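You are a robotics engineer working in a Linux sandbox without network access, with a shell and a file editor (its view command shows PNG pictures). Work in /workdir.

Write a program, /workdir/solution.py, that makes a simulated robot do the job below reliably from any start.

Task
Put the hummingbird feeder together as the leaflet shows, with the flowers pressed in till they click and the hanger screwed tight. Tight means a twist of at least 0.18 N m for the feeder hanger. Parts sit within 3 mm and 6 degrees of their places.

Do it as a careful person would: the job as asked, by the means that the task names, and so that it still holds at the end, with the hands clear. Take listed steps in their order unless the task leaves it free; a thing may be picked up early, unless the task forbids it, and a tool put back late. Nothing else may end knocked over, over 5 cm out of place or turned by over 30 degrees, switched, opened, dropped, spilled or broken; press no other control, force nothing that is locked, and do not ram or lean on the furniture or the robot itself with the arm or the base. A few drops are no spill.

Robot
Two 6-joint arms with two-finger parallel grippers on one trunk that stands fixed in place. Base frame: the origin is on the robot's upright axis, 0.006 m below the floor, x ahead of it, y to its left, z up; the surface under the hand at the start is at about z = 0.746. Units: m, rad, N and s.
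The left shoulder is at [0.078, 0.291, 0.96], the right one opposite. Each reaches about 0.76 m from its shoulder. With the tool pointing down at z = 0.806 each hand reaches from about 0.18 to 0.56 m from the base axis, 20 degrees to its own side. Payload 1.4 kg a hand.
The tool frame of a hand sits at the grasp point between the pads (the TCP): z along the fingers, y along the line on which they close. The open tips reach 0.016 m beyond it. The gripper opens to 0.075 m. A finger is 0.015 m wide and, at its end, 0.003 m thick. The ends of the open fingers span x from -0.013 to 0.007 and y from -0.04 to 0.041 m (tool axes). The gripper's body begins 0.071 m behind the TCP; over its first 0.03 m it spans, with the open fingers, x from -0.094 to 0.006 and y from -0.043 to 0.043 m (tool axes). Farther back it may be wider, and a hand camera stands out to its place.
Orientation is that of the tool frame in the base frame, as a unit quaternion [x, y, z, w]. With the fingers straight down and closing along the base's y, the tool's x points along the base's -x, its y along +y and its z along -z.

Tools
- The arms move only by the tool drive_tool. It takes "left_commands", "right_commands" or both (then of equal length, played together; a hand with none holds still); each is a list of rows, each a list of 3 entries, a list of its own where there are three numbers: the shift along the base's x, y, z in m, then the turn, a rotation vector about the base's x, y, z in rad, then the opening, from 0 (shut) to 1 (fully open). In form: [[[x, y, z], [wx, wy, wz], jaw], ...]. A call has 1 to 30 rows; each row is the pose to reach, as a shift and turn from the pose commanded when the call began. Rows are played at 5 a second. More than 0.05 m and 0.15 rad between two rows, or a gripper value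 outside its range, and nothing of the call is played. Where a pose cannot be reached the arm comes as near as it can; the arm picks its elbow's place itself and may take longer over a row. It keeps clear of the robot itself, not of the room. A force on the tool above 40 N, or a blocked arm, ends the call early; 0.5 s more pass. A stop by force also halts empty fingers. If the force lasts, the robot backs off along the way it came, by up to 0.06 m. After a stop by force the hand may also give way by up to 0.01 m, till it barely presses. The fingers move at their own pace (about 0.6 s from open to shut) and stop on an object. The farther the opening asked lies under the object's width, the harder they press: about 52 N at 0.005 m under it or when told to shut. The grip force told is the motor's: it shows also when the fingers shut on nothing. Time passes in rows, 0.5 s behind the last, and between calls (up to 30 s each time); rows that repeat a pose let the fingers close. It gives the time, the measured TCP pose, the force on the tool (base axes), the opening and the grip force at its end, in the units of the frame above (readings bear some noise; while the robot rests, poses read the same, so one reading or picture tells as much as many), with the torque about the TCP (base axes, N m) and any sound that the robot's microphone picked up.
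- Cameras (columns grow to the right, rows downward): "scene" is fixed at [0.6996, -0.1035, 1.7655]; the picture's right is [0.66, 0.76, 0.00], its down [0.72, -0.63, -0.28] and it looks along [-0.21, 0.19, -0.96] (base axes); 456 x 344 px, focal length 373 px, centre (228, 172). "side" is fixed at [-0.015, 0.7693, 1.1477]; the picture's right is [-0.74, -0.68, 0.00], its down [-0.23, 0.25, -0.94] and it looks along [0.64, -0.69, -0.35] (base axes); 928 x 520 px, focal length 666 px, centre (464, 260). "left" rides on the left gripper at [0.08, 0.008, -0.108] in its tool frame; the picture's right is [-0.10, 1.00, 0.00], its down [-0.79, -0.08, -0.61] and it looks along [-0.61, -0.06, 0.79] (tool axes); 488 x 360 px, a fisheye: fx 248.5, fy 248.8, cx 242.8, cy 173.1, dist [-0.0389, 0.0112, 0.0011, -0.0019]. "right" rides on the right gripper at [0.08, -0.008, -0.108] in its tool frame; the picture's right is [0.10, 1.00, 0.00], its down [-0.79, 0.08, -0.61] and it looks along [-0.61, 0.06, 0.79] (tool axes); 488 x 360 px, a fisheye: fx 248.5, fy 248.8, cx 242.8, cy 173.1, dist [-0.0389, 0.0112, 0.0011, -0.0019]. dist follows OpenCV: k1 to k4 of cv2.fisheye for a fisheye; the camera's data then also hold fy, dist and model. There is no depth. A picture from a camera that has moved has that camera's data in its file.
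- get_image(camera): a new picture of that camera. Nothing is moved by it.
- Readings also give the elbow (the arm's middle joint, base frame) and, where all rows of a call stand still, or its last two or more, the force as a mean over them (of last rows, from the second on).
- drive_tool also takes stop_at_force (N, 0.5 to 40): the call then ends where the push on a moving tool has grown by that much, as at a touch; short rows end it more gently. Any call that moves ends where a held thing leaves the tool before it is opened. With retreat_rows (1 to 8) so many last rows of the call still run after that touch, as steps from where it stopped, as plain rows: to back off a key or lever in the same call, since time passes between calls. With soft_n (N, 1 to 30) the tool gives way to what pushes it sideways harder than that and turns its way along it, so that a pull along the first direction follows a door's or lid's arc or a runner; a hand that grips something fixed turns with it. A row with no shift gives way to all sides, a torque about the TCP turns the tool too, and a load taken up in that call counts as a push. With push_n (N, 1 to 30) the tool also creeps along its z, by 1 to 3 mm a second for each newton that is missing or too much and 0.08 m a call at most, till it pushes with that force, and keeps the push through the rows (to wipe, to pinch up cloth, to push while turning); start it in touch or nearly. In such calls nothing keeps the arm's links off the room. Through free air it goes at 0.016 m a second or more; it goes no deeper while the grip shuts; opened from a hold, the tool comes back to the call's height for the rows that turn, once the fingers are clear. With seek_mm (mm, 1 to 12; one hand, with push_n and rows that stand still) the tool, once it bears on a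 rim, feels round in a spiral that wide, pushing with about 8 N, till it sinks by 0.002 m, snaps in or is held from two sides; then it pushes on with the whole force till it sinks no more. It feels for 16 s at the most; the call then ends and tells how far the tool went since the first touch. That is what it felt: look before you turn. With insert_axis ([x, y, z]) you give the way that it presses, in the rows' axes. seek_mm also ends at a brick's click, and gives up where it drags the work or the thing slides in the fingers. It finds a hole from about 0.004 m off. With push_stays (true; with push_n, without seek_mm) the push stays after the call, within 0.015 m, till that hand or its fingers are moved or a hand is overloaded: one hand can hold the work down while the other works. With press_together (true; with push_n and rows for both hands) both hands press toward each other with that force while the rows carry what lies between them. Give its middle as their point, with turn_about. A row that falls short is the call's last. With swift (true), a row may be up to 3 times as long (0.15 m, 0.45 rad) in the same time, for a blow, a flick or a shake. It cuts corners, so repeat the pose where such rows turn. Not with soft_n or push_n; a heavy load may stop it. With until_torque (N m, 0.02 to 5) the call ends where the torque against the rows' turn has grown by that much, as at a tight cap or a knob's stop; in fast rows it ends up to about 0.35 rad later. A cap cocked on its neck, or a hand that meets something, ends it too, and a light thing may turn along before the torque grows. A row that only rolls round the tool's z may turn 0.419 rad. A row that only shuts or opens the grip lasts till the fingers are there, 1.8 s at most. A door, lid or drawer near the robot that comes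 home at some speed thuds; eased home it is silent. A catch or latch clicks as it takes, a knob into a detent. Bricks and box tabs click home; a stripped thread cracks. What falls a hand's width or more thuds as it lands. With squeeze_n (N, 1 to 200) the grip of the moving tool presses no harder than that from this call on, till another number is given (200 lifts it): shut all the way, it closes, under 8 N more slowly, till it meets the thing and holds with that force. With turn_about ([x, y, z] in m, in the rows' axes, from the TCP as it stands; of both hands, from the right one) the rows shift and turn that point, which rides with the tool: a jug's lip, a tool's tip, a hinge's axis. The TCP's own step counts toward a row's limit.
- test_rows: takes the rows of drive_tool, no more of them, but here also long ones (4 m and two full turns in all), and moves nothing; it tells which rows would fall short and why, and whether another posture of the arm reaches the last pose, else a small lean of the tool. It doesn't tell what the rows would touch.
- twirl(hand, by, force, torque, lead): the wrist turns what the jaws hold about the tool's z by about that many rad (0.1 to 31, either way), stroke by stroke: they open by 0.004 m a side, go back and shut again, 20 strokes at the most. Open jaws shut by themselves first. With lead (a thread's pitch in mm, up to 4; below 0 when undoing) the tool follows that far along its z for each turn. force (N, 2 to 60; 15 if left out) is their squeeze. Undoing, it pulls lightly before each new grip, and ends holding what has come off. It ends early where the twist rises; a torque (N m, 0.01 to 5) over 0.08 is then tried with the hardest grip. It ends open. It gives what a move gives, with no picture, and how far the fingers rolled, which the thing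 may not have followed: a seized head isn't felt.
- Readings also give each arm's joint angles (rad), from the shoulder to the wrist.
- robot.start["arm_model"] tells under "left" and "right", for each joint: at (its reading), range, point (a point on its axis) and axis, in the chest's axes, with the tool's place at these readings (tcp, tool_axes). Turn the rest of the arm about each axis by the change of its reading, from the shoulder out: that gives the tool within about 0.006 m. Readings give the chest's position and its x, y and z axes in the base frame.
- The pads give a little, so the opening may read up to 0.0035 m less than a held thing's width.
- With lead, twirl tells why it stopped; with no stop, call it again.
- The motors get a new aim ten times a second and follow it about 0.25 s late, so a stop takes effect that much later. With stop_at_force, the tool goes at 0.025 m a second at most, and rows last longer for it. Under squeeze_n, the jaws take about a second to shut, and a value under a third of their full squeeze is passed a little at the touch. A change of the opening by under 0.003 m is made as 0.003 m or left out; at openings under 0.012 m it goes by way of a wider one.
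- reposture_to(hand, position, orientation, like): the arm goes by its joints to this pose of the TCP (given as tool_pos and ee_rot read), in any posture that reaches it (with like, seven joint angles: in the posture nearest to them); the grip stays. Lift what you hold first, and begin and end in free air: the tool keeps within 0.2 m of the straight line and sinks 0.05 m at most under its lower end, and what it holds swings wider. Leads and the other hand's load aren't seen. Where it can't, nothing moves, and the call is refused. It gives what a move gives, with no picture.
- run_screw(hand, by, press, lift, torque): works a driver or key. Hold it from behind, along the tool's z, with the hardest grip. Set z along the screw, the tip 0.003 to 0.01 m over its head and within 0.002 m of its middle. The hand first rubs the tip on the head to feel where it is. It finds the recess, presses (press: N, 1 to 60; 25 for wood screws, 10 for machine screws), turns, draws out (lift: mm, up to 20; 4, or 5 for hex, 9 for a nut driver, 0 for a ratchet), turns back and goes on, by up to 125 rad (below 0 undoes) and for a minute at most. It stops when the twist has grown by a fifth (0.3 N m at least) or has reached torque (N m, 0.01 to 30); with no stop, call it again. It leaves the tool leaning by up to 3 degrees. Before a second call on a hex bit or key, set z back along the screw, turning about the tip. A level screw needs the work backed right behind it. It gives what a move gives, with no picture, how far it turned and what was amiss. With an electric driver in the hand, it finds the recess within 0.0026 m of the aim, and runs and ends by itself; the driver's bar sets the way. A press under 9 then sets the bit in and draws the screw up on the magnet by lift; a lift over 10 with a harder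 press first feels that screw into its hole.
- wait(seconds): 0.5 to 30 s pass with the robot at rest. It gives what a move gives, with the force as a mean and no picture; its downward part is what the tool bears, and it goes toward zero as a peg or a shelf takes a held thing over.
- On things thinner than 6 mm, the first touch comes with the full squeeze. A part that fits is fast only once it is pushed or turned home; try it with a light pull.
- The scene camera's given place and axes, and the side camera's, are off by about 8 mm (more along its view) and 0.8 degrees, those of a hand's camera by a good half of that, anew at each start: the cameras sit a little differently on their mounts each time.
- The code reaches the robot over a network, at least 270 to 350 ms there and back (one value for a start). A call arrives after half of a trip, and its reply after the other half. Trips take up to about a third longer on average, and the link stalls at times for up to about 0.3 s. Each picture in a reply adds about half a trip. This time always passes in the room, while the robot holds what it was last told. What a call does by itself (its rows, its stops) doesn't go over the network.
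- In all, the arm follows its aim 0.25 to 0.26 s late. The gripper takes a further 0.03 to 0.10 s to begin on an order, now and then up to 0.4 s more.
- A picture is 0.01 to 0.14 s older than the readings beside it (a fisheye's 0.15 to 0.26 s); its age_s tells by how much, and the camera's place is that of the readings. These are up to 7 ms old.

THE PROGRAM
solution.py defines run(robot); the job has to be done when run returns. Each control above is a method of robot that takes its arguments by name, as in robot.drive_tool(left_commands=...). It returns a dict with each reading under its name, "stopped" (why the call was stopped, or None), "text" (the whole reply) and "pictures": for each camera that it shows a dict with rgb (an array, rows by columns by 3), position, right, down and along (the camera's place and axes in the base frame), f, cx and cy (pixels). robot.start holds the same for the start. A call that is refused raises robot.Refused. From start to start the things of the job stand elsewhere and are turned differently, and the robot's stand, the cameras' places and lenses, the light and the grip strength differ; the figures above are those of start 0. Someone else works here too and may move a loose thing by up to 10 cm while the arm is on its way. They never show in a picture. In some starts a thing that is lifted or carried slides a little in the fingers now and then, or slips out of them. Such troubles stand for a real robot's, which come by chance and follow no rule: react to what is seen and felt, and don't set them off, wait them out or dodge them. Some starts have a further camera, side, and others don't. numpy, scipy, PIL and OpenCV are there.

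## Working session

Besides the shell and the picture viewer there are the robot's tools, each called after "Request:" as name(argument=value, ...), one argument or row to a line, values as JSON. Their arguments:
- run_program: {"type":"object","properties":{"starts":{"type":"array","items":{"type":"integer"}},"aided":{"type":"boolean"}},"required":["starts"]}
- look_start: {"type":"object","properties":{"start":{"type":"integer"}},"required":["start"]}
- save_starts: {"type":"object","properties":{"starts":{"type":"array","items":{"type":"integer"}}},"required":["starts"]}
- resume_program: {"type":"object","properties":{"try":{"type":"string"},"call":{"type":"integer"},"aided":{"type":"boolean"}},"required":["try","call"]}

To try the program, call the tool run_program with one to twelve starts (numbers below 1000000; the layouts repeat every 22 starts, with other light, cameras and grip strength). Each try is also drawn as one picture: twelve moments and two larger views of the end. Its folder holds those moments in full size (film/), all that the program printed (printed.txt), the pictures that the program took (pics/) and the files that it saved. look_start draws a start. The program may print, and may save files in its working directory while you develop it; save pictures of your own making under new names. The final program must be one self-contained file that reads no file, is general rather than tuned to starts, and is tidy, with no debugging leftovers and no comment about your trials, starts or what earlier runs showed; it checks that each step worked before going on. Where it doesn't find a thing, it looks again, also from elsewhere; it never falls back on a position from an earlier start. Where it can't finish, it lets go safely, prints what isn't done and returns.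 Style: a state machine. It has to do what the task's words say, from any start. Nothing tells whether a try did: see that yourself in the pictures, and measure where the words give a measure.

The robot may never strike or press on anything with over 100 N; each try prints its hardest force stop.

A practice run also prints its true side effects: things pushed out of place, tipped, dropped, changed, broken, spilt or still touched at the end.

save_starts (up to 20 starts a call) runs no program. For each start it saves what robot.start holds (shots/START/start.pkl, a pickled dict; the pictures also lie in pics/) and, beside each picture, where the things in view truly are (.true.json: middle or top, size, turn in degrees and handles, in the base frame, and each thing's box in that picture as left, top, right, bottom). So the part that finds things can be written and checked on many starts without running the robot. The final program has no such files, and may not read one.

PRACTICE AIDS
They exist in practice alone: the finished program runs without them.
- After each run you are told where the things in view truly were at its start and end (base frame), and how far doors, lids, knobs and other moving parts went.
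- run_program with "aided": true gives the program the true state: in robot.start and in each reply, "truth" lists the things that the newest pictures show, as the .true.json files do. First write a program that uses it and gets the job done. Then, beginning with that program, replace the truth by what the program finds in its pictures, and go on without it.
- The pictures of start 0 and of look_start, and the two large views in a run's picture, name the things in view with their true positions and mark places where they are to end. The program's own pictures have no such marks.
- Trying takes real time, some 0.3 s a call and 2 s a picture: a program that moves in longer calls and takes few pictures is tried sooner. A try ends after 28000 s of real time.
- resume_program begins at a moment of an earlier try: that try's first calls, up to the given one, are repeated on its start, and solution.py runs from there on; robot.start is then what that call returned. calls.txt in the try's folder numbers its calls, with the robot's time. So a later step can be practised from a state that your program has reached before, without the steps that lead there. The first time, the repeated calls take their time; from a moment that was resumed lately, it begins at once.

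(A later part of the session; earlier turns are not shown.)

```bash
cd /workdir && sed -n 330,610p src/i_job.py
```

```text
            return apply(at, np.vstack([self.load_points(arm), gripper_at(self.pick.opening).points]))[:, 2].min()

        def tool(height):
            at = self.plumb(hold) @ inv(part.local) if self.goal else hold.tool
            return moved(at, EZ * (world.table + height - lowest(at)))

        hold = self.goal or Planner(world, part).best_drop(
            self.pick, self.pick.point[2] - lowest(self.pick.tool) + 2 * MM, np.inf) or self.pick

        self.travel(arm, tool(0.03))
        self.watch()
        if self.headroom(arm, tool(0)) < -6 * MM:
            raise Setback("the place to set down is taken")
        for gap in (17 * MM, 6 * MM, 0):
            self.glide(arm, tool(gap), 0.004, free=False)
            if self.held_up(arm) > 5 * MM:
                break
        world.attach(part, None)
        self.open(arm, hold.opening)
        self.rise(arm, HOVER)
        at = world.pose(part)
        foot, fall = apply(at, part.shape.points), part.shape.rest_near(at) - tilt_of(at)
        world.put_down(part, turned(at, unit(cross(EZ, at[:3, 2])) * fall, foot[foot[:, 2].argmin()]), 4)
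        if not self.scout(arm.name).support(part) and part in world.parts:
            self.view(world.middle(part), self.arms)
        return State.CHOOSE

    # -- putting the feeder together -----------------------------------------
    def insert(self):
        world, part, arm, hold = self.world, self.part, self.arm, self.goal
        seat = min(world.seats(part.shape), key=lambda seat: norm(apply(world.pose(seat[0]), seat[1]) - hold.point))
        if part.shape is COVER:          # a port over a spoke, as in the leaflet
            spin = inv(world.pose(self.dish)) @ self.plumb(hold)
            hold = hold._replace(yaw=hold.yaw - wrap(np.arctan2(spin[1, 0], spin[0, 0]), 18 * DEG))
        *rims, end = DESCENTS[part.shape]
        top = rims[0] + 5
        self.sounds.clear()

        def tool(height):
            place = apply(world.pose(seat[0]), seat[1]) + EZ * height * MM
            return pose(place, self.plumb(hold)[:3, :3]) @ inv(part.local)

        def shows_feeder(fits):
            return any(fit.good for thing, fit in fits.items() if self.dish in (thing, thing.holder))

        self.travel(arm, tool(top + 20))
        scout = self.watch()
        if seat[0] not in world.parts or not (shows_feeder(scout.fits) or shows_feeder(self.look(arm, self.dish))):
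            raise Setback("the feeder is not where it was")
        if scout.fits[part].support < 0.35 and len(part.failures) < 4:
            raise Setback(f"the {part.shape.name} has slid in the fingers")
        for _ in range(4):
            for tries in (1, 2, 3):
                if norm((tool(0) - hold.tool)[:2, 3]) > 0.025:
                    return State.CARRY
                self.settle(arm, tool(top), 1 * MM, tries)
                if tries < 3 and not shows_feeder(self.look(arm, part, self.dish)):
                    raise Setback("the feeder has shifted")
            if self.held_up(arm) > 5 * MM:
                raise Setback(f"something is in the way of the {part.shape.name}")
            if all(self.feel_in(arm, tool(rim)) for rim in rims):
                self.glide(arm, tool(end), free=False)
                if step_to(tool(end), arm.tool)[2] < 3.5 * MM:
                    break
            self.glide(arm, moved(arm.tool, EZ * step_to(arm.tool, tool(top + 4))[2]))
            self.jostled(3, 3)
            world.loosen(part, spread_of([0.7] * 3, [1, 3, 1], arm.tool[:3, :3]))
        else:
            raise Setback(f"the {part.shape.name} does not go in")
        self.jostled(3, 3)
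        if part.shape is HANGER:
            self.screwed, self.twists = 0.0, [0.0]
            return State.SCREW
        if part.shape is FLOWER:
            self.glide(arm, moved(arm.tool, EZ * step_to(arm.tool, tool(-0.5))[2]), 0.003, free=False)
        world.put_in(part, seat, 1.5)
        return State.PRESS if part.shape is FLOWER else State.RELEASE

    def heard_click(self):
        """Whether the flower has been heard to snap in, and not to pop out again."""
        return "snap" in " ".join(self.sounds).split("pop")[-1]

    def press(self):
        arm, flower = self.arm, self.part
        for push in PUSHES[:3 + flower.presses]:
            if not self.heard_click() and self.can_push(arm, arm.tool, push):
                self.bear_down(arm, push)
        self.bear_down(arm, 0)
        flower.presses += 1
        if not self.heard_click():
            flower.failures.append(arm.tool)
        return State.RELEASE

    def release(self):
        self.open(self.arm, self.goal.opening)
        self.rise(self.arm, 0.025 if self.part.shape is FLOWER else HOVER)
        return State.VERIFY

    def seated(self, part, fits):
        """Whether the part has been seen in its place on the feeder."""
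        height = SEATS[part.shape] + (PORTS[0, 2] if part.shape is FLOWER else 0)
        return (part in fits and fits[part].good and tilt_of(part.local) < 5 * DEG
                and abs(part.local[2, 3] - height) < (4 if part.shape is HANGER and not part.done else 2.5) * MM)

    def verify(self):
        world, part = self.world, self.part
        found = part.shape is FLOWER and not part.presses        # in a port that was thought to be empty
        fits = {} if found else self.look(self.arm, self.dish)
        for swing in (0, 0.8):
            if not self.seated(part, fits):
                scout = self.view(world.middle(part), self.arms, 0.17, swing)
                fits = scout.fits if scout else fits
        if not self.seated(part, fits):
            self.lose(part)
            raise Setback(f"the {part.shape.name} is not in its place")
        if part.shape is FLOWER:         # if the feeder has turned, a flower that has clicked is found anew
            part.clicked = self.heard_click() or (found and len(world.riders(part.holder)) <= self.clicks)
            self.clicks = max(self.clicks, sum(flower.clicked for flower in world.all(FLOWER)))
        part.done = part.shape in (COVER, GUARD) or part.clicked or part.presses >= MAX_PRESSES
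        self.sounds.clear()
        return State.CHOOSE if part.done else State.REGRIP if part.shape is FLOWER else State.SCREW

    def regrip(self):
        world, flower = self.world, self.part
        holds = Planner(world, flower).holds(moved(world.pose(flower), EZ * PROUD), pitches=np.arange(5, 46, 5) * DEG)
        if not holds:
            raise Setback("no way to take hold of the flower in its port")
        hold = min(holds, key=lambda hold: hold.cost + hold.pitch - 3 * self.can_push(hold.arm, hold.tool, PUSHES[-1])
                   + norm(step_to(hold.arm.tool, hold.tool) * [9, 9, 9, 1, 1, 1]))
        arm = self.arm = hold.arm
        self.pick = self.goal = hold

        def tool(height):
            return hold._replace(point=apply(world.pose(flower), EZ * (hold.grip.height + height))).tool

        self.servos[arm].opening = hold.opening
        self.travel(arm, tool(0.025))
        for height in (15 * MM, 0.0):
            if not self.seated(flower, self.look(arm, self.dish)):
                raise Setback("the flower is not seen in its port")
            self.settle(arm, tool(height))
        self.shut(arm)
        self.jostled(3, 4)
        if not self.grips(FLOWER):
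            raise Setback("the fingers missed the flower")
        return State.PRESS

    def screw(self):
        world, hanger = self.world, self.part
        arm = self.arm = hanger.holder if self.holding else min(
            self.arms, key=lambda arm: arm.kinematics.distance(world.middle(self.dish)) - 0.1 * (arm is self.arm))
        bearing, seat = arm.kinematics.bearing(world.middle(self.dish)), (self.dish, EZ * SEATS[HANGER])

        def tool(angle):
            proud = max(3 * MM - self.screwed / (2 * np.pi) * MM, 0)
            point = apply(world.pose(self.dish), seat[1] + EZ * (proud + GRIPS[HANGER].height))
            return Hold(point, bearing + angle * DEG, 0.0, 0.0, GRIPS[HANGER]).tool

        def turn(start, end, push, offset=np.eye(4)):
            angles = np.linspace(start, end, int(abs(end - start) / 7) + 2)[1:]
            path = [arm.joints_for(tool(angle) @ offset) for angle in angles]
            self.follow(arm, path + path[-1:], push, free=False)

        angles = [angle for angle in range(90, -91, -10) if self.can_push(arm, tool(angle), HARDEST)]
        if len(angles) < 3:
            raise Setback("no room to turn the hanger")
        first, last = angles[0], angles[-1]
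        angle = 90 if self.holding else first
        if not self.holding:
            self.servos[arm].opening = 44 * MM
            if norm(step_to(arm.tool, tool(angle)) * [1, 1, 1, 0.05, 0.05, 0.05]) > 0.015:
                self.travel(arm, moved(tool(angle), EZ * 0.08))
                self.look(arm, self.dish)
            self.settle(arm, tool(angle), 1.5 * MM)
            self.shut(arm)
            if not self.grips(HANGER):
                raise Setback("the fingers missed the hanger")
        grip = inv(arm.tool) @ world.pose(hanger)
        offset = pose(-apply(grip, EZ * GRIPS[HANGER].height) * [1, 0, 0])
        world.put_in(hanger, seat, 1.5)

        # Once the thread has caught, a firm push keeps the dish from turning along.
        push = 9 if self.screwed < 2.5 * np.pi else 28 if self.screwed < 8.5 * np.pi else HARDEST
        self.bear_down(arm, push)
        while angle > last and not hanger.done:
            step = min(60 if push < 20 else 30 if self.twists[-1] < TIGHT / 2 else 12, angle - last)
            turn(angle, angle - step, push, offset)
            angle, self.screwed = angle - step, self.screwed + step * DEG
            self.twists.append(arm.moment[2])
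            hanger.done = sum(twist > TIGHT for twist in self.twists[-4:]) >= 2
        self.bear_down(arm, 0)
        self.open(arm, 44 * MM)
        self.jostled(4, 10)
        self.dish.spin_known = False
        if hanger.done:
            self.rise(arm, 0.09)
            return State.CHOOSE
        if self.screwed > 16 * np.pi:
            raise Setback("the hanger does not come tight")
        turn(angle, first, 0)
        self.look(arm, self.dish)
        return State.SCREW

    def check(self):
        world = self.world
        unseen = [part for part in world.parts if part.done]
        for swing in (0, 0.9, -0.9):
            scout = self.view(world.middle(self.dish), self.arms, 0.22, swing) if unseen else None
            unseen = [part for part in unseen if not (scout and self.seated(part, scout.fits))]
        for part in unseen:
            part.done = part.clicked     # a flower that has clicked is in, unless its port is seen to be empty
        if world.unfinished():
            raise Setback(f"the {world.unfinished()[0].name} is not seen in its place")
        for arm in self.arms:
            self.park(arm)
        silent = sum(flower.done and not flower.clicked for flower in world.all(FLOWER))
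        print(f"Not done: no click was heard from {silent} of the flowers" if silent else "The feeder is put together.")
        return State.DONE

    # -- when things go wrong ------------------------------------------------
    def lift_clear(self):
        headroom = self.headroom(self.arm, self.arm.tool)
        if self.held_up(self.arm) > 3 * MM:
            headroom = min(headroom, 0)
        if headroom < 0.02:
            self.rise(self.arm, min(0.03 - headroom, 0.1))

    def recover(self):
        world, part, arm = self.world, self.part, self.arm
        if part is None:
            return State.SURVEY
        part.failures.append(self.pick.tool if self.pick else arm.tool)
        self.jostled(2, 2)
        world.forget_spins(self.dish)
        self.bear_down(arm, 0)
        if self.holding and self.grips(part.shape):
            self.lift_clear()
            self.scout("scene")
            self.goal = None
            return State.SET_DOWN
        if self.holding:
            if part is self.dish:
                world.put_down(part, DISH.resting(world.middle(part), world.table, 0, rotvec(world.pose(part))[2]), 10)
            self.lose(part)
        self.open(arm, max(arm.width, GRIPS[part.shape].width + 12 * MM))
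        self.lift_clear()
        if part in world.parts:
            scout = self.view(world.middle(part), self.arms, swing=0.5 * (-1)**len(part.failures))
            if scout and part.holder is None and not scout.support(part):
                self.lose(part)
        elif self.clues:
            scout = self.view(self.clues.pop(), [arm], 0.24)
            self.clues = scout.clues() if scout else []
        return State.SEARCH

    def give_up(self):
        """Lowers what is held till it rests on something, lets go and clears the hands."""
        arm = self.arm
        try:
            if self.holding:
                self.glide(arm, moved(arm.tool, -EZ * max(self.headroom(arm, arm.tool), 0)), free=False)
                self.world.attach(self.part, None)
            self.open(arm, arm.width + 15 * MM)
            self.lift_clear()
            for arm in self.arms:
                self.park(arm)
        except Setback as setback:
            print(f"give_up: {setback}")
        print("Not done: " + ", ".join(shape.name for shape in self.world.unfinished()))
        return State.DONE


def run(robot):
    Job(robot).run()
```

```bash
cd /workdir && cat src/h_rig.py
```

```text
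# ---------------------------------------------------------------------------
# Moving and looking
# ---------------------------------------------------------------------------
FULL_OPENING = 75 * MM
GENTLE_SQUEEZE, FULL_SQUEEZE = 22, 200


class Setback(Exception):
    """A step did not work."""


class Servo:
    """Turns wanted joint readings into rows, allowing for the joints' friction and softness."""

    SLACK = np.array([2.0, 6.5, 2.5, 4.5, 4.0, 4.0]) * 1e-3      # rad by which a joint trails
    GIVE = 1 / np.array([80, 80, 80, 10, 10, 10])                # rad for each N m
    WEIGHTS = np.repeat([1, 0.2], 3)                             # of a miss in place and of one in angle

    def __init__(self, arm):
        self.arm, self.kinematics = arm, arm.kinematics
        self.opening, self.trim = FULL_OPENING, np.zeros(6)
        self.restart()

    def restart(self, push=0.0):
        """Infers the commanded pose from the measured one and the push, till the next few moves tell better."""
        self.moves, self.lag, self.push = 0, np.zeros(6), push
        self.aim = self.kinematics.solve(self.arm.reading)[0]
        self.command = moved(self.arm.reading, step_to(self.pushing(self.aim, 0), self.pushing(self.aim, push)))

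    def pushing(self, joints, push):
        """The pose to command for these joint readings and a downward push (N)."""
        strain = -push * self.GIVE * self.kinematics.jacobian(joints)[2]
        return self.kinematics.chain(joints + self.lag + self.trim + strain)[0]

    def commands(self, path, push):
        """The poses to command for a path, none farther from the last than a row can go."""
        commands = [self.command]
        for joints, self.push in zip(path, np.linspace(self.push, push, len(path) + 1)[1:]):
            self.lag = np.clip(self.lag + 2 * (joints - self.aim), -self.SLACK, self.SLACK)
            self.aim, last = joints, commands[-1]
            step = step_to(last, self.pushing(joints, self.push))
            count = int(max(norm(step[:3]) / 0.048, norm(step[3:]) / 0.145)) + 1
            commands += [moved(last, step * (i + 1) / count) for i in range(count)]
        return commands[1:]

    def rows(self, commands):
        steps, self.command = [step_to(self.command, command) for command in commands], commands[-1]
        jaw = float(np.clip(self.opening / FULL_OPENING, 0, 1))
        return [[step[:3].tolist(), step[3:].tolist(), jaw] for step in steps]

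    def correct(self):
        """Learns from where a move through free air has ended."""
        self.moves += 1
        miss = step_to(self.kinematics.chain(self.aim)[0], self.arm.reading)
        if self.moves <= 3:
            self.command = moved(self.command, miss / (self.moves + 0.5))
        else:
            rows = self.WEIGHTS[:, None] * self.kinematics.jacobian(self.aim)
            turns = np.linalg.pinv(rows, 0.025) @ (self.WEIGHTS * miss)      # none along a stretched arm
            self.trim = np.clip(self.trim - turns * min(0.25, 0.004 / np.abs(turns).max()), -0.04, 0.04)


class Rig:
    """Drives the arms and takes pictures, and keeps the world up to date."""

    def __init__(self, robot):
        self.robot, self.world = robot, World(robot.start)
        self.servos = {arm: Servo(arm) for arm in self.world.arms.values()}
        self.sounds = []

    def call(self, control, **arguments):
        try:
            reply = getattr(self.robot, control)(**arguments)
        except self.robot.Refused as refusal:
            raise Setback(f"{control} was refused: {refusal}") from refusal
        if control != "get_image":
            self.world.read(reply)
        if reply.get("heard"):
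            self.sounds.append(str(reply["heard"]))
        return reply

    def picture(self, camera):
        picture = Picture(camera, self.call("get_image", camera=camera)["pictures"][camera])
        if camera in HANDS:
            arm = self.world.arms[camera]
            arm.reading = picture.given @ inv(arm.given_mount)
        self.world.aim(picture)
        return picture

    def look(self, arm, *loose):
        """Learns from a hand's picture; the parts named may have shifted a little."""
        world, picture = self.world, self.picture(arm.name)
        fits = world.see(picture)
        for part in (part for part in loose if part in fits and not fits[part].good):
            held = part.holder is arm
            shift = spread_of([4, 1.5, 4], [4, 15, 8], arm.tool[:3, :3]) if held else spread_of([6, 6, 1], [1, 1, 6])
            fit = world.match(picture, part, shift)
            if fit.good:
                world.loosen(part, shift)
                world.accept(part, fit)
                fits[part] = fit
        return fits

    def scout(self, camera):
        return Scout(self.world, self.picture(camera)).update()

    def drive(self, arm, commands, **options):
        servo = self.servos[arm]
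        reply = self.call("drive_tool", **{arm.name + "_commands": servo.rows(commands)}, **options)
        if reply["stopped"] or "out of reach" in reply["text"]:
            servo.restart(0.0 if reply["stopped"] else np.clip(arm.force[2], 0, servo.push))
            raise Setback(reply["stopped"] or f"the {arm.name} hand has fallen short")
        return reply

    def follow(self, arm, path, push=0.0, free=True):
        """Drives through joint readings, a row for each, while the downward push (N) changes evenly."""
        commands = self.servos[arm].commands(path, push)
        for i in range(0, len(commands), 30):
            self.drive(arm, commands[i:i + 30])
        if free and norm(arm.force) < 4:
            self.servos[arm].correct()
        elif free and self.held_up(arm) > 8 * MM:
            raise Setback(f"the {arm.name} hand has come down on something")

    def held_up(self, arm):
        """How far something beneath the hand keeps it above its aim."""
        return (arm.force[2] > 3) * step_to(arm.kinematics.chain(self.servos[arm].aim)[0], arm.reading)[2]

    def can_push(self, arm, tool, push):
        """Whether the pose that has to be commanded for this push keeps off the platform."""
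        command = self.servos[arm].pushing(arm.joints_for(tool), push)
        return PLATFORM.distance(apply(command, gripper_at(FULL_OPENING).points)).min() > 10 * MM

    def bear_down(self, arm, push):
        self.follow(arm, [self.servos[arm].aim] * 4, push, free=False)

    def open(self, arm, opening):
        self.servos[arm].opening = min(opening, FULL_OPENING)
        for _ in range(3):
            self.drive(arm, [self.servos[arm].command])
            if abs(arm.width - self.servos[arm].opening) < 2 * MM:
                break

    def shut(self, arm):
        """Shuts the fingers gently, and then firmly."""
        self.servos[arm].opening = 0.0
        for _ in range(3):
            reply = self.drive(arm, [self.servos[arm].command] * 3, squeeze_n=GENTLE_SQUEEZE)
            if reply[arm.name + "_grasp_force"] > 0.6 * GENTLE_SQUEEZE:
                break
        self.drive(arm, [self.servos[arm].command] * 2, squeeze_n=FULL_SQUEEZE)

    def glide(self, arm, tool, pace=0.008, **options):
        """Goes straight to a true pose, by at most the pace in a row."""
        kinematics = arm.kinematics
        origin = kinematics.chain(self.servos[arm].aim)[0]
        step = step_to(origin, arm.reading_for(tool))
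        count = int(1.5 * max(norm(step[:3]) / pace, norm(step[3:]) / 0.1)) + 2
        shares = (1 - np.cos(np.linspace(0, np.pi, count + 1)[1:])) / 2
        return self.follow(arm, kinematics.solve(np.array([moved(origin, step * s) for s in shares]))[0], **options)

    def settle(self, arm, tool, tolerance=1.0 * MM, tries=5):
        """Glides to a pose and corrects the place till it is within the tolerance (twice that in height)."""
        for _ in range(tries):
            self.glide(arm, tool, 0.005)
            if norm(step_to(arm.tool, tool)[:3] * [1, 1, 0.5]) < tolerance:
                break

    def feel_in(self, arm, tool):
        """Lowers a part past the rim that it meets at this pose; if it catches, it circles under a light push."""
        centre = moved(tool, -EZ * 2.2 * MM)
        self.glide(arm, moved(tool, -EZ * 5 * MM), 0.003, free=False)
        for radius in (0, 4, -5, 6, -7, 8, None):
            miss = step_to(tool, arm.tool)[:3]
            if miss[2] < -3.5 * MM or radius is None:
                return miss[2] < -3.5 * MM
            centre = moved(centre, np.clip(-0.5 * miss, -2 * MM, 2 * MM) * [1, 1, 0])
            shifts = [*circle(abs(radius), 0, 10 if radius else 2)[::-1 if radius < 0 else 1], np.zeros(3)]
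            self.follow(arm, [arm.joints_for(moved(centre, shift)) for shift in shifts], 2.3, free=False)

    def load_points(self, arm):
        """Points on the gripper and on what it carries, in the tool frame."""
        points = [gripper_at(round(width, 3)).points for width in {arm.width, max(arm.width, self.servos[arm].opening)}]
        for part in self.world.riders(arm):
            points.append(apply(inv(arm.tool) @ self.world.pose(part), [np.zeros(3), *part.shape.points]))
        return np.vstack(points)

    def headroom(self, arm, tool):
        """How far the gripper and its load would be over what lies beneath them."""
        return Relief(self.world, 0).clearance(tool[None], self.load_points(arm))[0]

    def raised(self, arm, tool, height):
        """Joint readings for the tool lifted to that height, drawn in or tipped up as needed."""
        ahead = rot(EZ * arm.kinematics.bearing(tool[:3, 3]))
        rise = max(height - tool[2, 3], 0)
        stretch = max(arm.kinematics.distance(tool[:3, 3]) - 0.6, 0)
        tool = moved(tool, -ahead[:, 0] * min(stretch, 2 * rise))
        changes = sorted(((inward, tip) for inward in np.arange(-0.06, 0.2, 0.02) for tip in np.arange(0, 1.2, 0.15)),
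                         key=lambda c: abs(c[0]) + 0.15 * c[1])
        joints, room = arm.posture(np.array([moved(tool, np.r_[EZ * rise - inward * ahead[:, 0], -tip * ahead[:, 1]])
                                             for inward, tip in changes]))
        return joints[(room > min(0.03, rise)).argmax()]

    def route(self, arm, tool):
        """Joint readings along the lowest clear way, up, across and down, to a true pose."""
        goal, room = arm.posture(tool)
        if room < -0.06:
            raise Setback(f"the {arm.name} arm cannot reach there")
        tight, roomy, points = Relief(self.world, 1.5 * MM), Relief(self.world, 14 * MM), self.load_points(arm)
        ends = tight.clearance(np.array([arm.tool, tool]), points)
        for order, height in product(range(3), min(arm.tool[2, 3], tool[2, 3]) + np.arange(0, 0.3, 0.02)):
            up, down = self.raised(arm, arm.tool, height), self.raised(arm, tool, height)
            corners = [arm.joints, up, (up, np.r_[up[0], down[1:]], np.r_[down[0], up[1:]])[order], down, goal]
            joints = [arm.joints]
            for a, b in zip(corners, corners[1:]):
                steps = np.array([arm.kinematics.jacobian(q) @ (b - a) for q in np.linspace(a, b, 4)])
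                count = max(norm(steps[:, :3], axis=1).max() / 0.035, norm(steps[:, 3:], axis=1).max() / 0.125)
                joints += list(np.linspace(a, b, 4 * int(count + 0.9) + 1)[1:])
            tools = np.array([arm.stand @ arm.kinematics.chain(q + arm.errors[Arm.OFFSET])[0] for q in joints])
            away = np.array([norm(tools[:, :2, 3] - end[:2, 3], axis=1)
                             + 0.05 * norm(tools[:, :3, :3] - end[:3, :3], axis=(1, 2)) for end in tools[[0, -1]]])
            ends = np.minimum(ends, tight.clearance(tools[[0, -1]], points))
            wanted = np.minimum(0.025, (ends[:, None] - 3 * MM + 0.2 * away).min(0))
            if ((tight.clearance(tools, points) > wanted).all()
                    and (roomy.clearance(tools[away.min(0) > 0.09], points) > 0).all()):
                return joints[4:-1:4] + joints[-2:-1] + [arm.joints_for(tool)] * 2
        raise Setback(f"no clear way for the {arm.name} arm")

    def travel(self, arm, tool):
        """Brings the other arm out of the way, and this one to a true pose."""
        self.park(self.world.arms[OTHER[arm.name]])
        self.follow(arm, self.route(arm, tool))

    def rise(self, arm, by):
        """Goes straight up, as far as the arm can go of this distance."""
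        heights = np.arange(by, 0, -0.005)
        room = arm.posture(np.array([moved(arm.tool, EZ * height) for height in heights]))[1]
        self.glide(arm, moved(arm.tool, EZ * heights[(room > -0.04).argmax() if room.max() > -0.04 else -1]))

    def draw_out(self, arm):
        """If the load reaches under the platform, takes it out sideways by the shortest way."""
        points = self.load_points(arm)
        if under_platform(apply(arm.tool, points)).any():
            tools = np.array([moved(arm.tool, shift) for far in range(10, 130, 10) for shift in circle(far, 0, 8)])
            clear = Relief(self.world, 4 * MM).clearance(tools, points) > 0
            if not clear.any():
                raise Setback("no way out from under the platform")
            self.glide(arm, tools[clear.argmax()])

    def park(self, arm):
        """Folds the arm, turned as far outward as the wall allows."""
        tools = [pose(arm.kinematics.base + rot(EZ * bearing) @ [0.2, 0, 0.07], tool_axes(bearing, 22 * DEG))
                 for bearing in np.array([36, 24, 12, 0]) * DEG * arm.side]
        if all(norm((tool - arm.tool)[:3, 3]) > 0.04 for tool in tools):
            clear = (tool for tool in tools if all((at - tool[:3, 3]) @ way > 0.15 for at, way in self.world.walls()))
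            self.follow(arm, self.route(arm, next(clear, tools[-1])))

    def view(self, place, arms, distance=0.2, swing=0.0):
        """Points a hand camera at a place from about this distance, and scouts its picture."""
        relief, views = Relief(self.world, 20 * MM), []
        for arm, far, side, rise in product(arms, (0, 0.04, 0.08, 0.14, 0.2), (0, -0.5, 0.5), range(25, 80, 9)):
            bearing = arm.kinematics.bearing(place)
            yaw = bearing + swing + side
            eye = place - (distance + far) * tool_axes(yaw, (90 - rise) * DEG)[:, 2]
            axes = tool_axes(yaw, (67 - rise) * DEG)
            tool = pose(eye - axes @ arm.mount[:3, 3], axes)
            joints, room = arm.posture(tool)
            if room > 0.08 and joints[2] > 0.9 and arm.keeps_apart(tool) and tool[2, 3] > relief.table + 0.085:
                blind = PLATFORM.hides(eye, place + circle(20, 0, 8), 0).mean()
                cost = far / 0.04 + 2 * abs(side) + abs(rise - 52) / 12 + 3 * arm.kinematics.distance(place) + 9 * blind
                views.append((cost, arm, tool))
        for _, arm, tool in sorted(views, key=lambda view: view[0]):
            if relief.clearance(tool[None], self.load_points(arm))[0] > 0.04:
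                if not any(part.holder is arm for part in self.world.parts):
                    self.servos[arm].opening = FULL_OPENING
                self.travel(arm, tool)
                return self.scout(arm.name)
        return None
```

```bash
cd /workdir && for f in dev/replay.py dev/rec.py dev/trace.py dev/snap.py dev/x_res.py dev/pack.py dev/aid.py dev/lib.py; do echo "#### $f"; cat $f; done; cat src/f_relief.py; grep -n "PLATFORM" -r src | head -20
```

```text
#### dev/replay.py
"""replay.py RUN [solution]: runs a program against a recorded log (tolerant of differing drive counts)."""
import os
os.environ['OMP_NUM_THREADS']='1';os.environ['OPENBLAS_NUM_THREADS']='1'
from common import *
import sys
class End(BaseException): pass
class Replay:
    replay=True
    class Refused(Exception): pass
    def __init__(s,L,ns,upto=10**9):
        s.L=L; s.i=0; s.start=L[0][2]; s.last=dict(s.start,stopped=None); s.ns=ns; s.upto=upto; s.W=None
        init=ns['World'].__init__
        def hook(w,st): init(w,st); s.W=s.W or w
        ns['World'].__init__=hook
    def step(s):
        s.i+=1
        if s.i>=min(len(s.L),s.upto+1): raise End()
        return s.L[s.i]
    def get_image(s,camera):
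        while True:
            n,k,r=s.step()
            if n=='get_image':
                if k['camera']==camera: return r
            elif not isinstance(r,str): s.W.read(r); s.last=r
    def drive_tool(s,**k):
        if s.i+1>=len(s.L) or s.L[s.i+1][0]!='get_image':
            r=s.step()[2]
            if isinstance(r,str): raise s.Refused(r)
            s.last=r
        return s.last
    wait=drive_tool
def program(path):
    ns={}; exec(compile(open(path).read(),path,'exec'),ns); return ns
def play(run,ns,upto=10**9):
    R=Replay(getlog(run),ns,upto); ns['RP']=R
    try: ns['run'](R)
    except End: pass
    return R
if __name__=='__main__':
    play(sys.argv[1],program(sys.argv[3] if len(sys.argv)>3 else '/workdir/solution.py'),int(sys.argv[2]) if len(sys.argv)>2 else 10**9)
#### dev/rec.py
import pickle, time, traceback, sys
np.set_printoptions(precision=2, suppress=True, linewidth=170)
class Recorder:
    def __init__(s, robot):
        s.r=robot; s.start=robot.start; s.Refused=robot.Refused; s.log=[('start',{},robot.start)]; s.last=robot.start; s.truth=[t for t in robot.start.get('truth',[]) if t['name'] in KIND]
    def __getattr__(s, name):
        def f(**k):
            try: r=getattr(s.r,name)(**k)
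            except s.Refused as e:
                s.log.append((name,k,str(e))); raise
            s.log.append((name,k,r))
            if name!='get_image': s.last=r
            if r.get('truth'): s.truth=[t for t in r['truth'] if t['name'] in KIND]
            return r
        return f
OUT=None; REC=None
def say(*a):
    print(len(REC.log)-1,*a,file=OUT or sys.stdout,flush=True)
def recorded(main):
    def run(robot):
        global OUT,REC
        REC=Recorder(robot); live=getattr(robot,'replay',None) is not True
        if live: OUT=open('o.txt','w')
        try: main(REC)
        except Exception:
            say(traceback.format_exc()); print(traceback.format_exc()[-200:])
        finally:
            if live: pickle.dump(REC.log,open('log.pkl','wb')); pickle.dump(SNAPS,open('snaps.pkl','wb')); OUT.close()
    return run
def extra(r):
    known=('t','text','pictures','truth','chest position','chest axes')
    return {k:v for k,v in r.items() if k not in known and not k.startswith(('left_','right_')) and 'allow' not in k and v is not None}
#### dev/trace.py
def mm(v,d=1): return '['+' '.join(f'{x:.{d}f}' for x in np.atleast_1d(v)*1e3)+']'
def hs(h): return h and f'{h.arm.name[0]} {mm(h.point,0)} y{h.yaw/DEG:.0f} p{h.pitch/DEG:.0f} t{h.tilt/DEG:.0f} r{h.roll/DEG:.0f} g{h.gap/MM:.0f} c{h.cost:.1f}'
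def tr(W,part):
    if part is None or part not in W.parts: return '-'
    s=f'{mm(W.middle(part),0)} t{tilt_of(W.pose(part))/DEG:.0f}'
    c=[t for t in REC.truth if KIND[t['name']] is part.shape]
    if c:
        t=min(c,key=lambda t:norm(t['centre']-W.middle(part))); s+=f" e{mm(W.middle(part)-t['centre'],0)} T{t['tilt']}"
    return s
def fs(F,me=None): return ' '.join(f"{p.shape.name[0].upper() if p is me else p.shape.name[0]}{f.support*100:.0f}"+('' if f.good else '!') for p,f in F.items() if f.share>0.3 or f.good)
SNAPS={}
def wrap_state(name):
    f=getattr(Job,name)
    def g(s):
        global JOB; JOB=s
        say('==',name.upper(),s.part.shape.name if s.part else '',f'cpu {time.process_time():.0f} t {REC.last["t"]:.0f}')
        try: r=f(s)
        except Setback as e: say('!! SETBACK',name,str(e)[:70]); raise
        except Exception: say('!! CRASH',traceback.format_exc()); raise
        finally:
            if name=='approach': say('pick' if s.proper else 'pinch',s.part.shape.name,hs(s.pick))
        if name=='carry': say('goal',hs(s.goal),r.name)
        if name=='search' and r is State.CHOOSE: say('known','; '.join(p.shape.name[0]+tr(s.world,p) for p in s.world.parts if not p.done and p.shape in SEATS))
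        return r
    setattr(Job,name,g)
for st in State:
    if st is not State.DONE: wrap_state(st.value)
def hook(cls,name,after):
    f=getattr(cls,name)
    def g(s,*a,**k):
        r=f(s,*a,**k); after(s,r,*a,**k); return r
    setattr(cls,name,g)
hook(Rig,'picture',lambda s,r,c:SNAPS.__setitem__(len(REC.log)-1,pack(s.world)))
hook(Rig,'look',lambda s,r,*a:say('look',fs(r,s.part),'|',tr(s.world,s.part)))
hook(Rig,'scout',lambda s,r,c:say('scout',c,fs({p:f for p,f in r.fits.items() if p in s.world.parts},s.part),'| miss',''.join(p.name[0] for p in s.world.missing()),tr(s.world,s.part)))
hook(Rig,'shut',lambda s,r,a:say('shut',mm(a.width),REC.last[a.name+'_grasp_force']))
hook(Rig,'follow',lambda s,r,a,path,push=0,free=True:(not free or norm(a.force)>5) and say('BUMP' if free else f'push {push:.0f}','dev',mm(step_to(a.kinematics.chain(s.servos[a].aim)[0],a.reading)[:3]),'F',mm(a.force/1e3,0),'M',a.moment[2],*s.sounds))
hook(World,'remove',lambda s,r,p:p.holder is None and say('removed',p.shape.name,mm(p.local[:3,3],0)))
hook(Scout,'adopt',lambda s,r,f,d:say('adopt?',f.shape.name,f'{f.support:.2f}',mm(apply(f.pose,f.shape.middle),0),round(tilt_of(f.pose)/DEG)))
main_run=run; run=recorded(run)
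#### dev/snap.py
"""restore(run,n) -> (Job, Picture) in the current src, as the run's program had it when picture n came"""
from lib import *
import sys,functools
@functools.lru_cache(1)
def snaps(run):
    f=rundir(run)+'/snaps.pkl'
    if not os.path.exists(f):
        import replay,io,contextlib
        ns=replay.program(rundir(run)+'/solution.py'); exec(open('/workdir/dev/pack.py').read(),ns); S={}; pic=ns['Rig'].picture
        def g(s,c): r=pic(s,c); S[ns['RP'].i]=ns['pack'](s.world); return r
        ns['Rig'].picture=g
        with contextlib.redirect_stdout(io.StringIO()): replay.play(run,ns)
        pickle.dump(S,open(f,'wb'))
    return pickle.load(open(f,'rb')),getlog(run)
def restore(run,n):
    S,L=snaps(run); s=S[n]; J=Job(type('R',(),dict(start=L[0][2]))); W=J.world; k=len(s['used'])
    C=np.zeros((k,k)); C[np.triu_indices(k)]=s['cov']; C=C+np.triu(C,1).T; W.covariance=np.zeros((s['n'],)*2); W.covariance[np.ix_(s['used'],s['used'])]=C
    W.table=s['table']
    for k,v in s['stands'].items(): W.stands[k][0][:]=v
    for h,a in s['arms'].items():
        for k,v in a.items(): setattr(W.arms[h],k,v.copy() if v.ndim else float(v))
        J.servos[W.arms[h]].restart()
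    W.parts=[Part(None,None,None) for _ in s['parts']]
    for p,d in zip(W.parts,s['parts']):
        vars(p).update(d); p.shape={q.name:q for q in COUNTS}[d['shape']]; h=d['holder']; p.holder=None if h is None else W.arms[h] if isinstance(h,str) else W.parts[h]
    c=L[n][1]['camera']; P=Picture(c,L[n][2]['pictures'][c]); W.aim(P); J.truth=[t for t in L[n][2].get('truth',[]) if t['name'] in KIND]
    return J,P
def overlay(fit,size=300,wide=.62):
    P=fit.picture; t=Trace(P,fit.shape,fit.pose,fit.hidden); off,st=P.edges(t.px,t.normals,t.colours,2); ok=(np.abs(off)<.8)&(st>2.5)
    c=(t.px.max(0)+t.px.min(0))/2; q=np.ptp(t.px,axis=0).max()*wide+4; k=size/2/q
    im=cv2.warpAffine(np.clip(P.rgb*1.3,0,255).astype(np.uint8),np.array([[k,0,size/2-k*c[0]],[0,k,size/2-k*c[1]]]),(size,size),flags=cv2.INTER_CUBIC)
    for u,o in zip(t.px,ok): cv2.circle(im,tuple(int(v) for v in ((u-c)*k+size/2)*16),20,(0,255,255) if o else (255,0,255),-1,cv2.LINE_AA,4)
    return im
if __name__=='__main__':
    ims=[];lab=[]
    for a in sys.argv[2:]:
        n,k=a.split(':'); J,P=restore(sys.argv[1],int(n))
        for p,f in J.world.see(P).items():
            if p.shape.name[0] in k and f.share>.15: ims.append(overlay(f)); lab.append(f'{n} {f.support:.2f}')
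    sheet(ims,min(4,len(ims)),labels=lab)
#### dev/x_res.py
def main(robot):
    J=restored(robot,'055_start8041',275); J.world.fallen={HANGER}; J.part=J.world.one(GUARD); J.arm=J.world.arms['left']
    J.clues=J.scout('left').clues()
    drive_job(J,State.SEARCH)
run=recorded(main)
#### dev/pack.py
def pack(W):
    """the world as plain data"""
    ref=lambda h: None if h is None else h.name if isinstance(h,Arm) else W.parts.index(h)
    used=np.flatnonzero(np.diag(W.covariance)>0); C=W.covariance[np.ix_(used,used)]
    return dict(n=len(W.covariance),used=used,cov=C[np.triu_indices(len(used))],table=W.table,stands={k:v[0].copy() for k,v in W.stands.items()},
        arms={h:{k:np.copy(getattr(a,k)) for k in('errors','joints','backlash','reading','width')} for h,a in W.arms.items()},
        parts=[dict(vars(p),shape=p.shape.name,holder=ref(p.holder)) for p in W.parts])
#### dev/aid.py
KIND={'feeder dish':DISH,'feeder cover':COVER,'feeder flower':FLOWER,'ant guard':GUARD,'feeder hanger':HANGER}
def true_pose(t):
    R=rot(EZ*t['yaw']*DEG)@rot(EX*t['tilt']*DEG)
    return pose(np.array(t['centre'])-R@KIND[t['name']].middle,R)
def draw(pic,items,S=3):
    im=cv2.resize(np.clip(pic.rgb,0,255).astype(np.uint8),None,fx=S,fy=S,interpolation=cv2.INTER_CUBIC)
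    for px,col in items:
        for u in px: cv2.circle(im,tuple(int(v) for v in np.round(((u+0.5)*S-0.5)*16)),12,col,-1,cv2.LINE_AA,4)
    return im
#### dev/lib.py
import os
os.environ['OMP_NUM_THREADS']='1';os.environ['OPENBLAS_NUM_THREADS']='1'
from common import *
for f in sorted(glob.glob('/workdir/src/*.py')): exec(compile(open(f).read(),f,'exec'))
exec(open('/workdir/dev/aid.py').read())
# ---------------------------------------------------------------------------
# Free room over the table
# ---------------------------------------------------------------------------
class Relief:
    """Height map of all that is in the way; every outline has a sloping margin."""

    CELL, CORNER, CELLS, SLOPE = 2 * MM, np.array([-0.6, -1.2]), (900, 1200), 6

    def __init__(self, world, margin, *without):
        self.table, self.margin = world.table, margin
        self.heights = np.full(self.CELLS, world.table, np.float32)
        for point, inward in world.walls():
            xs, ys = (np.float32((self.CORNER[i] + np.arange(self.CELLS[i]) * self.CELL - point[i]) * inward[i])
                      for i in (0, 1))
            np.maximum(self.heights, 100 * (xs[:, None] + ys + 0.022 + margin) + world.table, out=self.heights)
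        self.add(PLATFORM.corners, slope=100)
        for arm in world.arms.values():
            self.add(circle(55, 1000, 12, arm.kinematics.base / MM))
        for part in world.parts:
            if part not in without and not any(map(part.rides_on, [*without, *world.arms.values()])):
                for corners in part.shape.solids:
                    self.add(apply(world.pose(part), corners), 40 if part.shape is LEAFLET else self.SLOPE)

    def cell(self, xy):
        return np.clip(np.rint((xy - self.CORNER) / self.CELL).astype(int), 0, np.array(self.CELLS) - 1)

    def add(self, corners, slope=SLOPE):
        """Adds a convex solid and all that lies under it."""
        hull = Hull(np.vstack([corners, corners * [1, 1, 0]]))
        roofs, walls = hull.planes[hull.planes[:, 2] > 0.3], hull.planes[np.abs(hull.planes[:, 2]) < 1e-4]
        top = corners[:, 2].max()
        wide = self.margin + max(top - self.table, 0) / slope
        low, high = self.cell(corners[:, :2].min(0) - wide), self.cell(corners[:, :2].max(0) + wide) + 1
        xy = np.moveaxis(np.mgrid[low[0]:high[0], low[1]:high[1]], 0, -1) * self.CELL + self.CORNER
        roof = (-(xy @ roofs[:, :2].T + roofs[:, 3] - self.margin) / roofs[:, 2]).min(-1, initial=top)
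        outside = np.maximum((xy @ walls[:, :2].T + walls[:, 3]).max(-1) - self.margin, 0)
        patch = self.heights[low[0]:high[0], low[1]:high[1]]
        patch[:] = np.maximum(patch, roof - slope * outside)

    def room(self, places):
        """How far each place is from the nearest thing."""
        cells = self.cell(places)
        free = (self.heights < self.table + 1 * MM).astype(np.uint8)
        return cv2.distanceTransform(free, cv2.DIST_L2, 5)[cells[:, 0], cells[:, 1]] * self.CELL

    def clearance(self, poses, points):
        """The least height of the points over the relief, for each of (N, 4, 4) poses."""
        points = points @ poses[:, :3, :3].transpose(0, 2, 1) + poses[:, None, :3, 3]
        cells = self.cell(points[..., :2])
        return (points[..., 2] - self.heights[cells[..., 0], cells[..., 1]]).min(1)


src/h_rig.py:132:        return PLATFORM.distance(apply(command, gripper_at(FULL_OPENING).points)).min() > 10 * MM
src/h_rig.py:269:                blind = PLATFORM.hides(eye, place + circle(20, 0, 8), 0).mean()
src/e_world.py:4:PLATFORM = Hull(box((-75, 172), (-442, 442), (795, 863)))       # the arms stand on it
src/e_world.py:9:    underside = PLATFORM.corners[:, 2].min()
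src/e_world.py:10:    return (points[:, 2] < underside) & (PLATFORM.distance(points * [1, 1, 0] + EZ * PLATFORM.centre) < 0)
src/e_world.py:328:        return [(side * EY * PLATFORM.corners[:, 1].max(), side * EY) for side in (1, -1)]
src/e_world.py:377:        solids = self.solids(subjects) + [(np.eye(4), [PLATFORM], 0)]
src/f_relief.py:16:        self.add(PLATFORM.corners, slope=100)
src/g_plan.py:96:                    blind = PLATFORM.hides(hold.point, eyes, 4 * MM).any()
src/i_job.py:167:        cost += over(0.155, places[:, 0] - PLATFORM.corners[:, 0].max(), 0.022)
src/i_job.py:198:                    room = PLATFORM.distance(apply(hold.tool, gripper_at(FULL_OPENING).points[::3])).min()
```

```bash
cd /workdir && ls runs/075_start7077 runs/075_start7077/pics | tail -130 | grep -v json | tr '\n' ' '; sed -n 255,330p runs/075_start7077/calls.txt | tr '\n' ';'
```

```text
298_left.png 300_left.png 302_left.png 305_left.png 315_left.png 316_scene.png 319_right.png 321_right.png 323_right.png 327_right.png 333_right.png 335_scene.png 337_left.png 339_left.png 341_left.png 343_left.png 345_left.png 347_left.png 349_left.png 352_left.png 354_left.png 356_left.png 358_scene.png 360_right.png 363_left.png 365_left.png 369_right.png 372_right.png 374_right.png 376_right.png 378_right.png 379_scene.png 384_left.png 385_scene.png 388_scene.png 392_left.png 393_scene.png 396_scene.png 400_left.png 401_scene.png 404_scene.png 408_left.png 409_scene.png 412_scene.png 416_left.png 417_scene.png 420_scene.png 424_left.png 425_scene.png 428_scene.png 432_left.png 433_scene.png 436_scene.png 440_left.png 441_scene.png 444_scene.png 448_left.png 449_scene.png 452_scene.png 456_left.png 457_scene.png 460_scene.png 464_left.png 465_scene.png 468_scene.png 255 505.9 s drive_tool;256 506.3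 s get_image;257 509.3 s drive_tool;258 510.6 s drive_tool;259 512.9 s drive_tool;260 513.3 s get_image;261 517.6 s drive_tool;262 518.0 s get_image;263 521.3 s drive_tool;264 521.6 s get_image;265 523.5 s drive_tool;266 524.9 s drive_tool;267 525.4 s get_image;268 527.2 s drive_tool;269 528.7 s drive_tool;270 530.0 s drive_tool;271 532.4 s drive_tool;272 534.8 s drive_tool;273 536.6 s drive_tool;274 538.0 s drive_tool;275 541.1 s drive_tool;276 541.5 s get_image;277 542.5 s get_image;278 551.1 s drive_tool;279 554.6 s drive_tool;280 554.9 s get_image;281 558.6 s drive_tool;282 559.0 s get_image;283 561.6 s drive_tool;284 562.0 s get_image;285 564.8 s drive_tool;286 566.1 s drive_tool;287 568.4 s drive_tool;288 568.8 s get_image;289 574.6 s drive_tool;290 576.4 s drive_tool;291 577.7 s drive_tool;292 580.6 s drive_tool;293 581.0 s get_image;294 584.1 s drive_tool;295 584.5 s get_image;296 588.4 s drive_tool;297 588.8 s get_image;298 593.0 s drive_tool;299 593.5 s get_image;300 596.4 s drive_tool;301 596.7 s get_image;302 601.9 s drive_tool;303 602.2 s get_image;304 605.8 s drive_tool;305 606.1 s get_image;306 609.8 s drive_tool;307 610.1 s get_image;308 613.9 s drive_tool;309 614.3 s get_image;310 618.4 s drive_tool;311 618.8 s get_image;312 622.1 s drive_tool;313 622.5 s get_image;314 626.1 s drive_tool;315 626.5 s get_image;316 629.5 s drive_tool;317 629.9 s get_image;318 633.1 s drive_tool;319 633.5 s get_image;320 636.6 s drive_tool;321 643.0 s drive_tool;322 643.5 s get_image;323 646.5 s drive_tool;324 646.9 s get_image;325 654.4 s drive_tool;326 655.6 s drive_tool;327 660.2 s drive_tool;328 660.6 s get_image;329 664.3 s drive_tool;330 664.7 s get_image;
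```

```bash
cd /workdir && cat dev/common.py; cat src/e_world.py | sed -n 1,130p; ls runs/075_start7077/ runs/075_start7077/film; ls runs/075_start7077/pics | grep png | tr '\n' ' ' | cut -c1200-3000
```

```text
import pickle, json, glob, numpy as np, cv2, os
def load(s): return pickle.load(open(f'/workdir/shots/{s}/start.pkl','rb'))
def truth(s):
    out={}
    for f in glob.glob(f'/workdir/shots/{s}/pics/*.true.json'):
        for t in json.load(open(f))['things']:
            out[(t['name'],tuple(t['centre']))]=t
    return sorted(out.values(),key=lambda t:t['name'])
def sheet(ims,cols,name='/workdir/dev/a.png',scale=1,labels=None):
    ims=[cv2.resize(np.ascontiguousarray(i[...,::-1]),None,fx=scale,fy=scale,interpolation=cv2.INTER_CUBIC if scale>=1 else cv2.INTER_AREA) for i in ims]
    H=max(i.shape[0] for i in ims);W=max(i.shape[1] for i in ims)
    ims=[cv2.copyMakeBorder(i,0,H-i.shape[0],0,W-i.shape[1],0) for i in ims]
    for k,i in enumerate(ims): cv2.putText(i,str(labels[k] if labels else k),(3,14),0,0.5,(255,255,0),1)
    while len(ims)%cols: ims.append(ims[0]*0)
    cv2.imwrite(name,np.vstack([np.hstack(ims[i:i+cols]) for i in range(0,len(ims),cols)]))
def rundir(n): return sorted(glob.glob(f'/workdir/runs/{n:03d}_*') if isinstance(n,int) else glob.glob(f'/workdir/runs/{n}'))[0]
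def getlog(n): return pickle.load(open(rundir(n)+'/log.pkl','rb'))
np.set_printoptions(precision=4,suppress=True,linewidth=170)
# ---------------------------------------------------------------------------
# What is known about the arms, the cameras and the parts (one Kalman filter)
# ---------------------------------------------------------------------------
PLATFORM = Hull(box((-75, 172), (-442, 442), (795, 863)))       # the arms stand on it


def under_platform(points):
    """Which points lie in the gap between the platform and the table."""
    underside = PLATFORM.corners[:, 2].min()
    return (points[:, 2] < underside) & (PLATFORM.distance(points * [1, 1, 0] + EZ * PLATFORM.centre) < 0)


def lever(offset):
    """Carries a step (shift, turn) from one point to another that lies at the offset."""
    out = np.eye(6)
    out[:3, 3:] = -skew(offset)
    return out


def spread_of(shift, turn, axes=np.eye(3)):
    """Covariance of a step from deviations in mm and degrees along the given axes."""
    both = np.kron(np.eye(2), axes) * np.r_[np.multiply(shift, MM), np.multiply(turn, DEG)]
    return both @ both.T


def slack_of(shape, sight):
    """How far a fit may be off; most along the line of sight, where only the shape's size tells."""
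    depth = 0.6 * norm(sight) / shape.extent * min(1, 0.03 / shape.extent)
    return spread_of(shape.slack + EZ * depth, [shape.slack * MM / shape.extent / DEG] * 3, rot(turn_onto(EZ, sight)))


def hidden_by(solids, eye, points):
    """Which points lie behind any of the solids, given as (change into their frame, hulls, margin)."""
    hidden = np.zeros(len(points), bool)
    for into, hulls, margin in solids:
        a, b = apply(into, eye), apply(into, points)
        for hull in hulls:
            hidden |= hull.hides(a, b, margin)
    return hidden


def spins(shape, at, count):
    """Poses turned evenly about the shape's axis, till its look repeats."""
    if not shape.fold:
        return [at]
    return [at @ pose(axes=rot(EZ * wrap(2 * np.pi * i / count) / shape.fold)) for i in range(count)]


class Arm:
    """One arm's readings, and the model of how its true pose differs from them."""

    # Joint offsets, base shift and lean, sag, play in the joints, camera mount, and
    # steps of the tool that grow as the elbow straightens beyond each of the knees.
    MEAN = np.r_[0, 8, 8, 0, 0, 0,   0, 0, -2, 0, -21,   0.5, 0, 8,   [0] * 30] * 1e-3
    PLAY = np.array([1.2, 0.6, 0.7, 1.5, 2.0, 2.5]) * 1e-3
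    KNEES = np.array([0.95, 0.77, 0.62])
    DEVIATION = np.r_[12, 15, 15, 50, 50, 50,   10, 4, 4, 4, 12,   0.5, 1, 5,   PLAY * 1e3,
                      5, 4, 5, 6, 6, 6,   np.kron([0.2, 1, 0.7], [12, 45, 15, 70, 25, 100])] * 1e-3
    OFFSET, BASE, SAG, LOOSE, MOUNT, STRETCH = (
        slice(a, b) for a, b in ((0, 6), (6, 11), (11, 14), (14, 20), (20, 26), (26, 44)))

    def __init__(self, name, start, index):
        self.name, self.index = name, index
        self.kinematics = Kinematics(start, name)
        self.side = np.sign(self.kinematics.base[1])
        self.errors = self.MEAN.copy()
        self.joints, self.backlash = np.array(start[name + "_joint angles"])[Kinematics.USED], 0.0
        self.read(start)
        self.given_mount = inv(self.reading) @ Picture(name, start["pictures"][name]).given

    def read(self, reply):
        """Takes in new readings and returns how far each joint has turned."""
        name = self.name
        self.reading = pose(reply[name + "_tool_pos"], Rotation.from_quat(reply[name + "_ee_rot"]).as_matrix())
        self.width = reply[name + "_grip_width"]
        self.force = np.array(reply.get(name + "_mean force", reply[name + "_wrist_force"]))
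        self.moment = np.array(reply[name + "_moment"])
        turn = np.array(reply[name + "_joint angles"])[Kinematics.USED] - self.joints
        self.joints = self.joints + turn
        self.backlash = np.clip(self.backlash - turn[0], -0.002, 0.002)
        return turn

    @property
    def mount(self):
        return moved(self.given_mount, self.errors[self.MOUNT])

    @property
    def stand(self):
        """The error in the place of the arm's base."""
        base = self.errors[self.BASE]
        return moved(turned(np.eye(4), np.r_[base[3:], 0], self.kinematics.base), base[:3])

    def model(self, reading, joints):
        """The true tool pose for these readings, and its change with each error term."""
        tool, points, axes = self.kinematics.chain(joints)
        weights = [(1, 15, points[1:3].mean(0)), (2, 10, points[2:4].mean(0)), (3, 4.5, points[4]),
                   (4, 4, apply(tool, [-0.044, 0, -0.16])), (5, 7, apply(tool, [-0.04, 0, -0.09]))]
        load = sum(-w * cross(axes, at - points)[:, 2] * (np.arange(6) <= j) for j, w, at in weights)
        sag = load[:, None] * np.array([[0, 1, 0, 0, 0, 0], [0, 0, 1, 0, 0, 0], [0, 0, 0, 1, 1, 1]]).T
        hang = np.tanh(load / 0.05) * [0, 0, 0, 0.0022, 0.0017, 0.003] + self.backlash * np.eye(6)[0]
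        e = self.errors
        true_joints = joints + e[self.OFFSET] + sag @ e[self.SAG] + e[self.LOOSE] + hang
        true = self.stand @ self.kinematics.chain(true_joints)[0] @ inv(tool) @ reading
        by_joint = self.kinematics.jacobian(true_joints)
        by_base = lever(true[:3, 3] - self.kinematics.base)[:, :5]
        by_stretch = np.kron(np.maximum(self.KNEES - joints[2], 0), np.kron(np.eye(2), rot(axes[0] * joints[0])))
        return (moved(true, by_stretch @ e[self.STRETCH]),
                np.hstack([by_joint, by_base, by_joint @ sag, by_joint, np.zeros((6, 6)), by_stretch]))

    @property
    def tool(self):
        return self.model(self.reading, self.joints)[0]

    def reading_for(self, tool):
        """The reading at which the tool truly has this pose."""
        reading = tool @ inv(self.tool) @ self.reading
        for _ in range(3):
            reading = tool @ inv(self.model(reading, self.kinematics.solve(reading)[0])[0]) @ reading
        return reading

    def joints_for(self, tool):
        return self.kinematics.solve(self.reading_for(tool))[0]

    def posture(self, tools):
        """Rough joint readings for true tool poses, and the least room to any limit."""
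        return self.kinematics.solve(inv(self.stand) @ tools, self.errors[self.OFFSET])

    def keeps_apart(self, tool):
        """Whether the hand would stay clear of its own shoulder, of the trunk and of the other, parked arm."""
        kinematics = self.kinematics
runs/075_start7077/:
calls.txt
film
film.png
pics
printed.txt
solution.py

runs/075_start7077/film:
00_0s.png
01_79s.png
02_164s.png
03_294s.png
04_486s.png
05_618s.png
06_692s.png
07_722s.png
08_752s.png
09_772s.png
10_786s.png
11_804s.png
png 298_left.png 300_left.png 302_left.png 305_left.png 315_left.png 316_scene.png 319_right.png 321_right.png 323_right.png 327_right.png 333_right.png 335_scene.png 337_left.png 339_left.png 341_left.png 343_left.png 345_left.png 347_left.png 349_left.png 352_left.png 354_left.png 356_left.png 358_scene.png 360_right.png 363_left.png 365_left.png 369_right.png 372_right.png 374_right.png 376_right.png 378_right.png 379_scene.png 384_left.png 385_scene.png 388_scene.png 392_left.png 393_scene.png 396_scene.png 400_left.png 401_scene.png 404_scene.png 408_left.png 409_scene.png 412_scene.png 416_left.png 417_scene.png 420_scene.png 424_left.png 425_scene.png 428_scene.png 432_left.png 433_scene.png 436_scene.png 440_left.png 441_scene.png 444_scene.png 448_left.png 449_scene.png 452_scene.png 456_left.png 457_scene.png 460_scene.png 464_left.png 465_scene.png 468_scene.png 
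```

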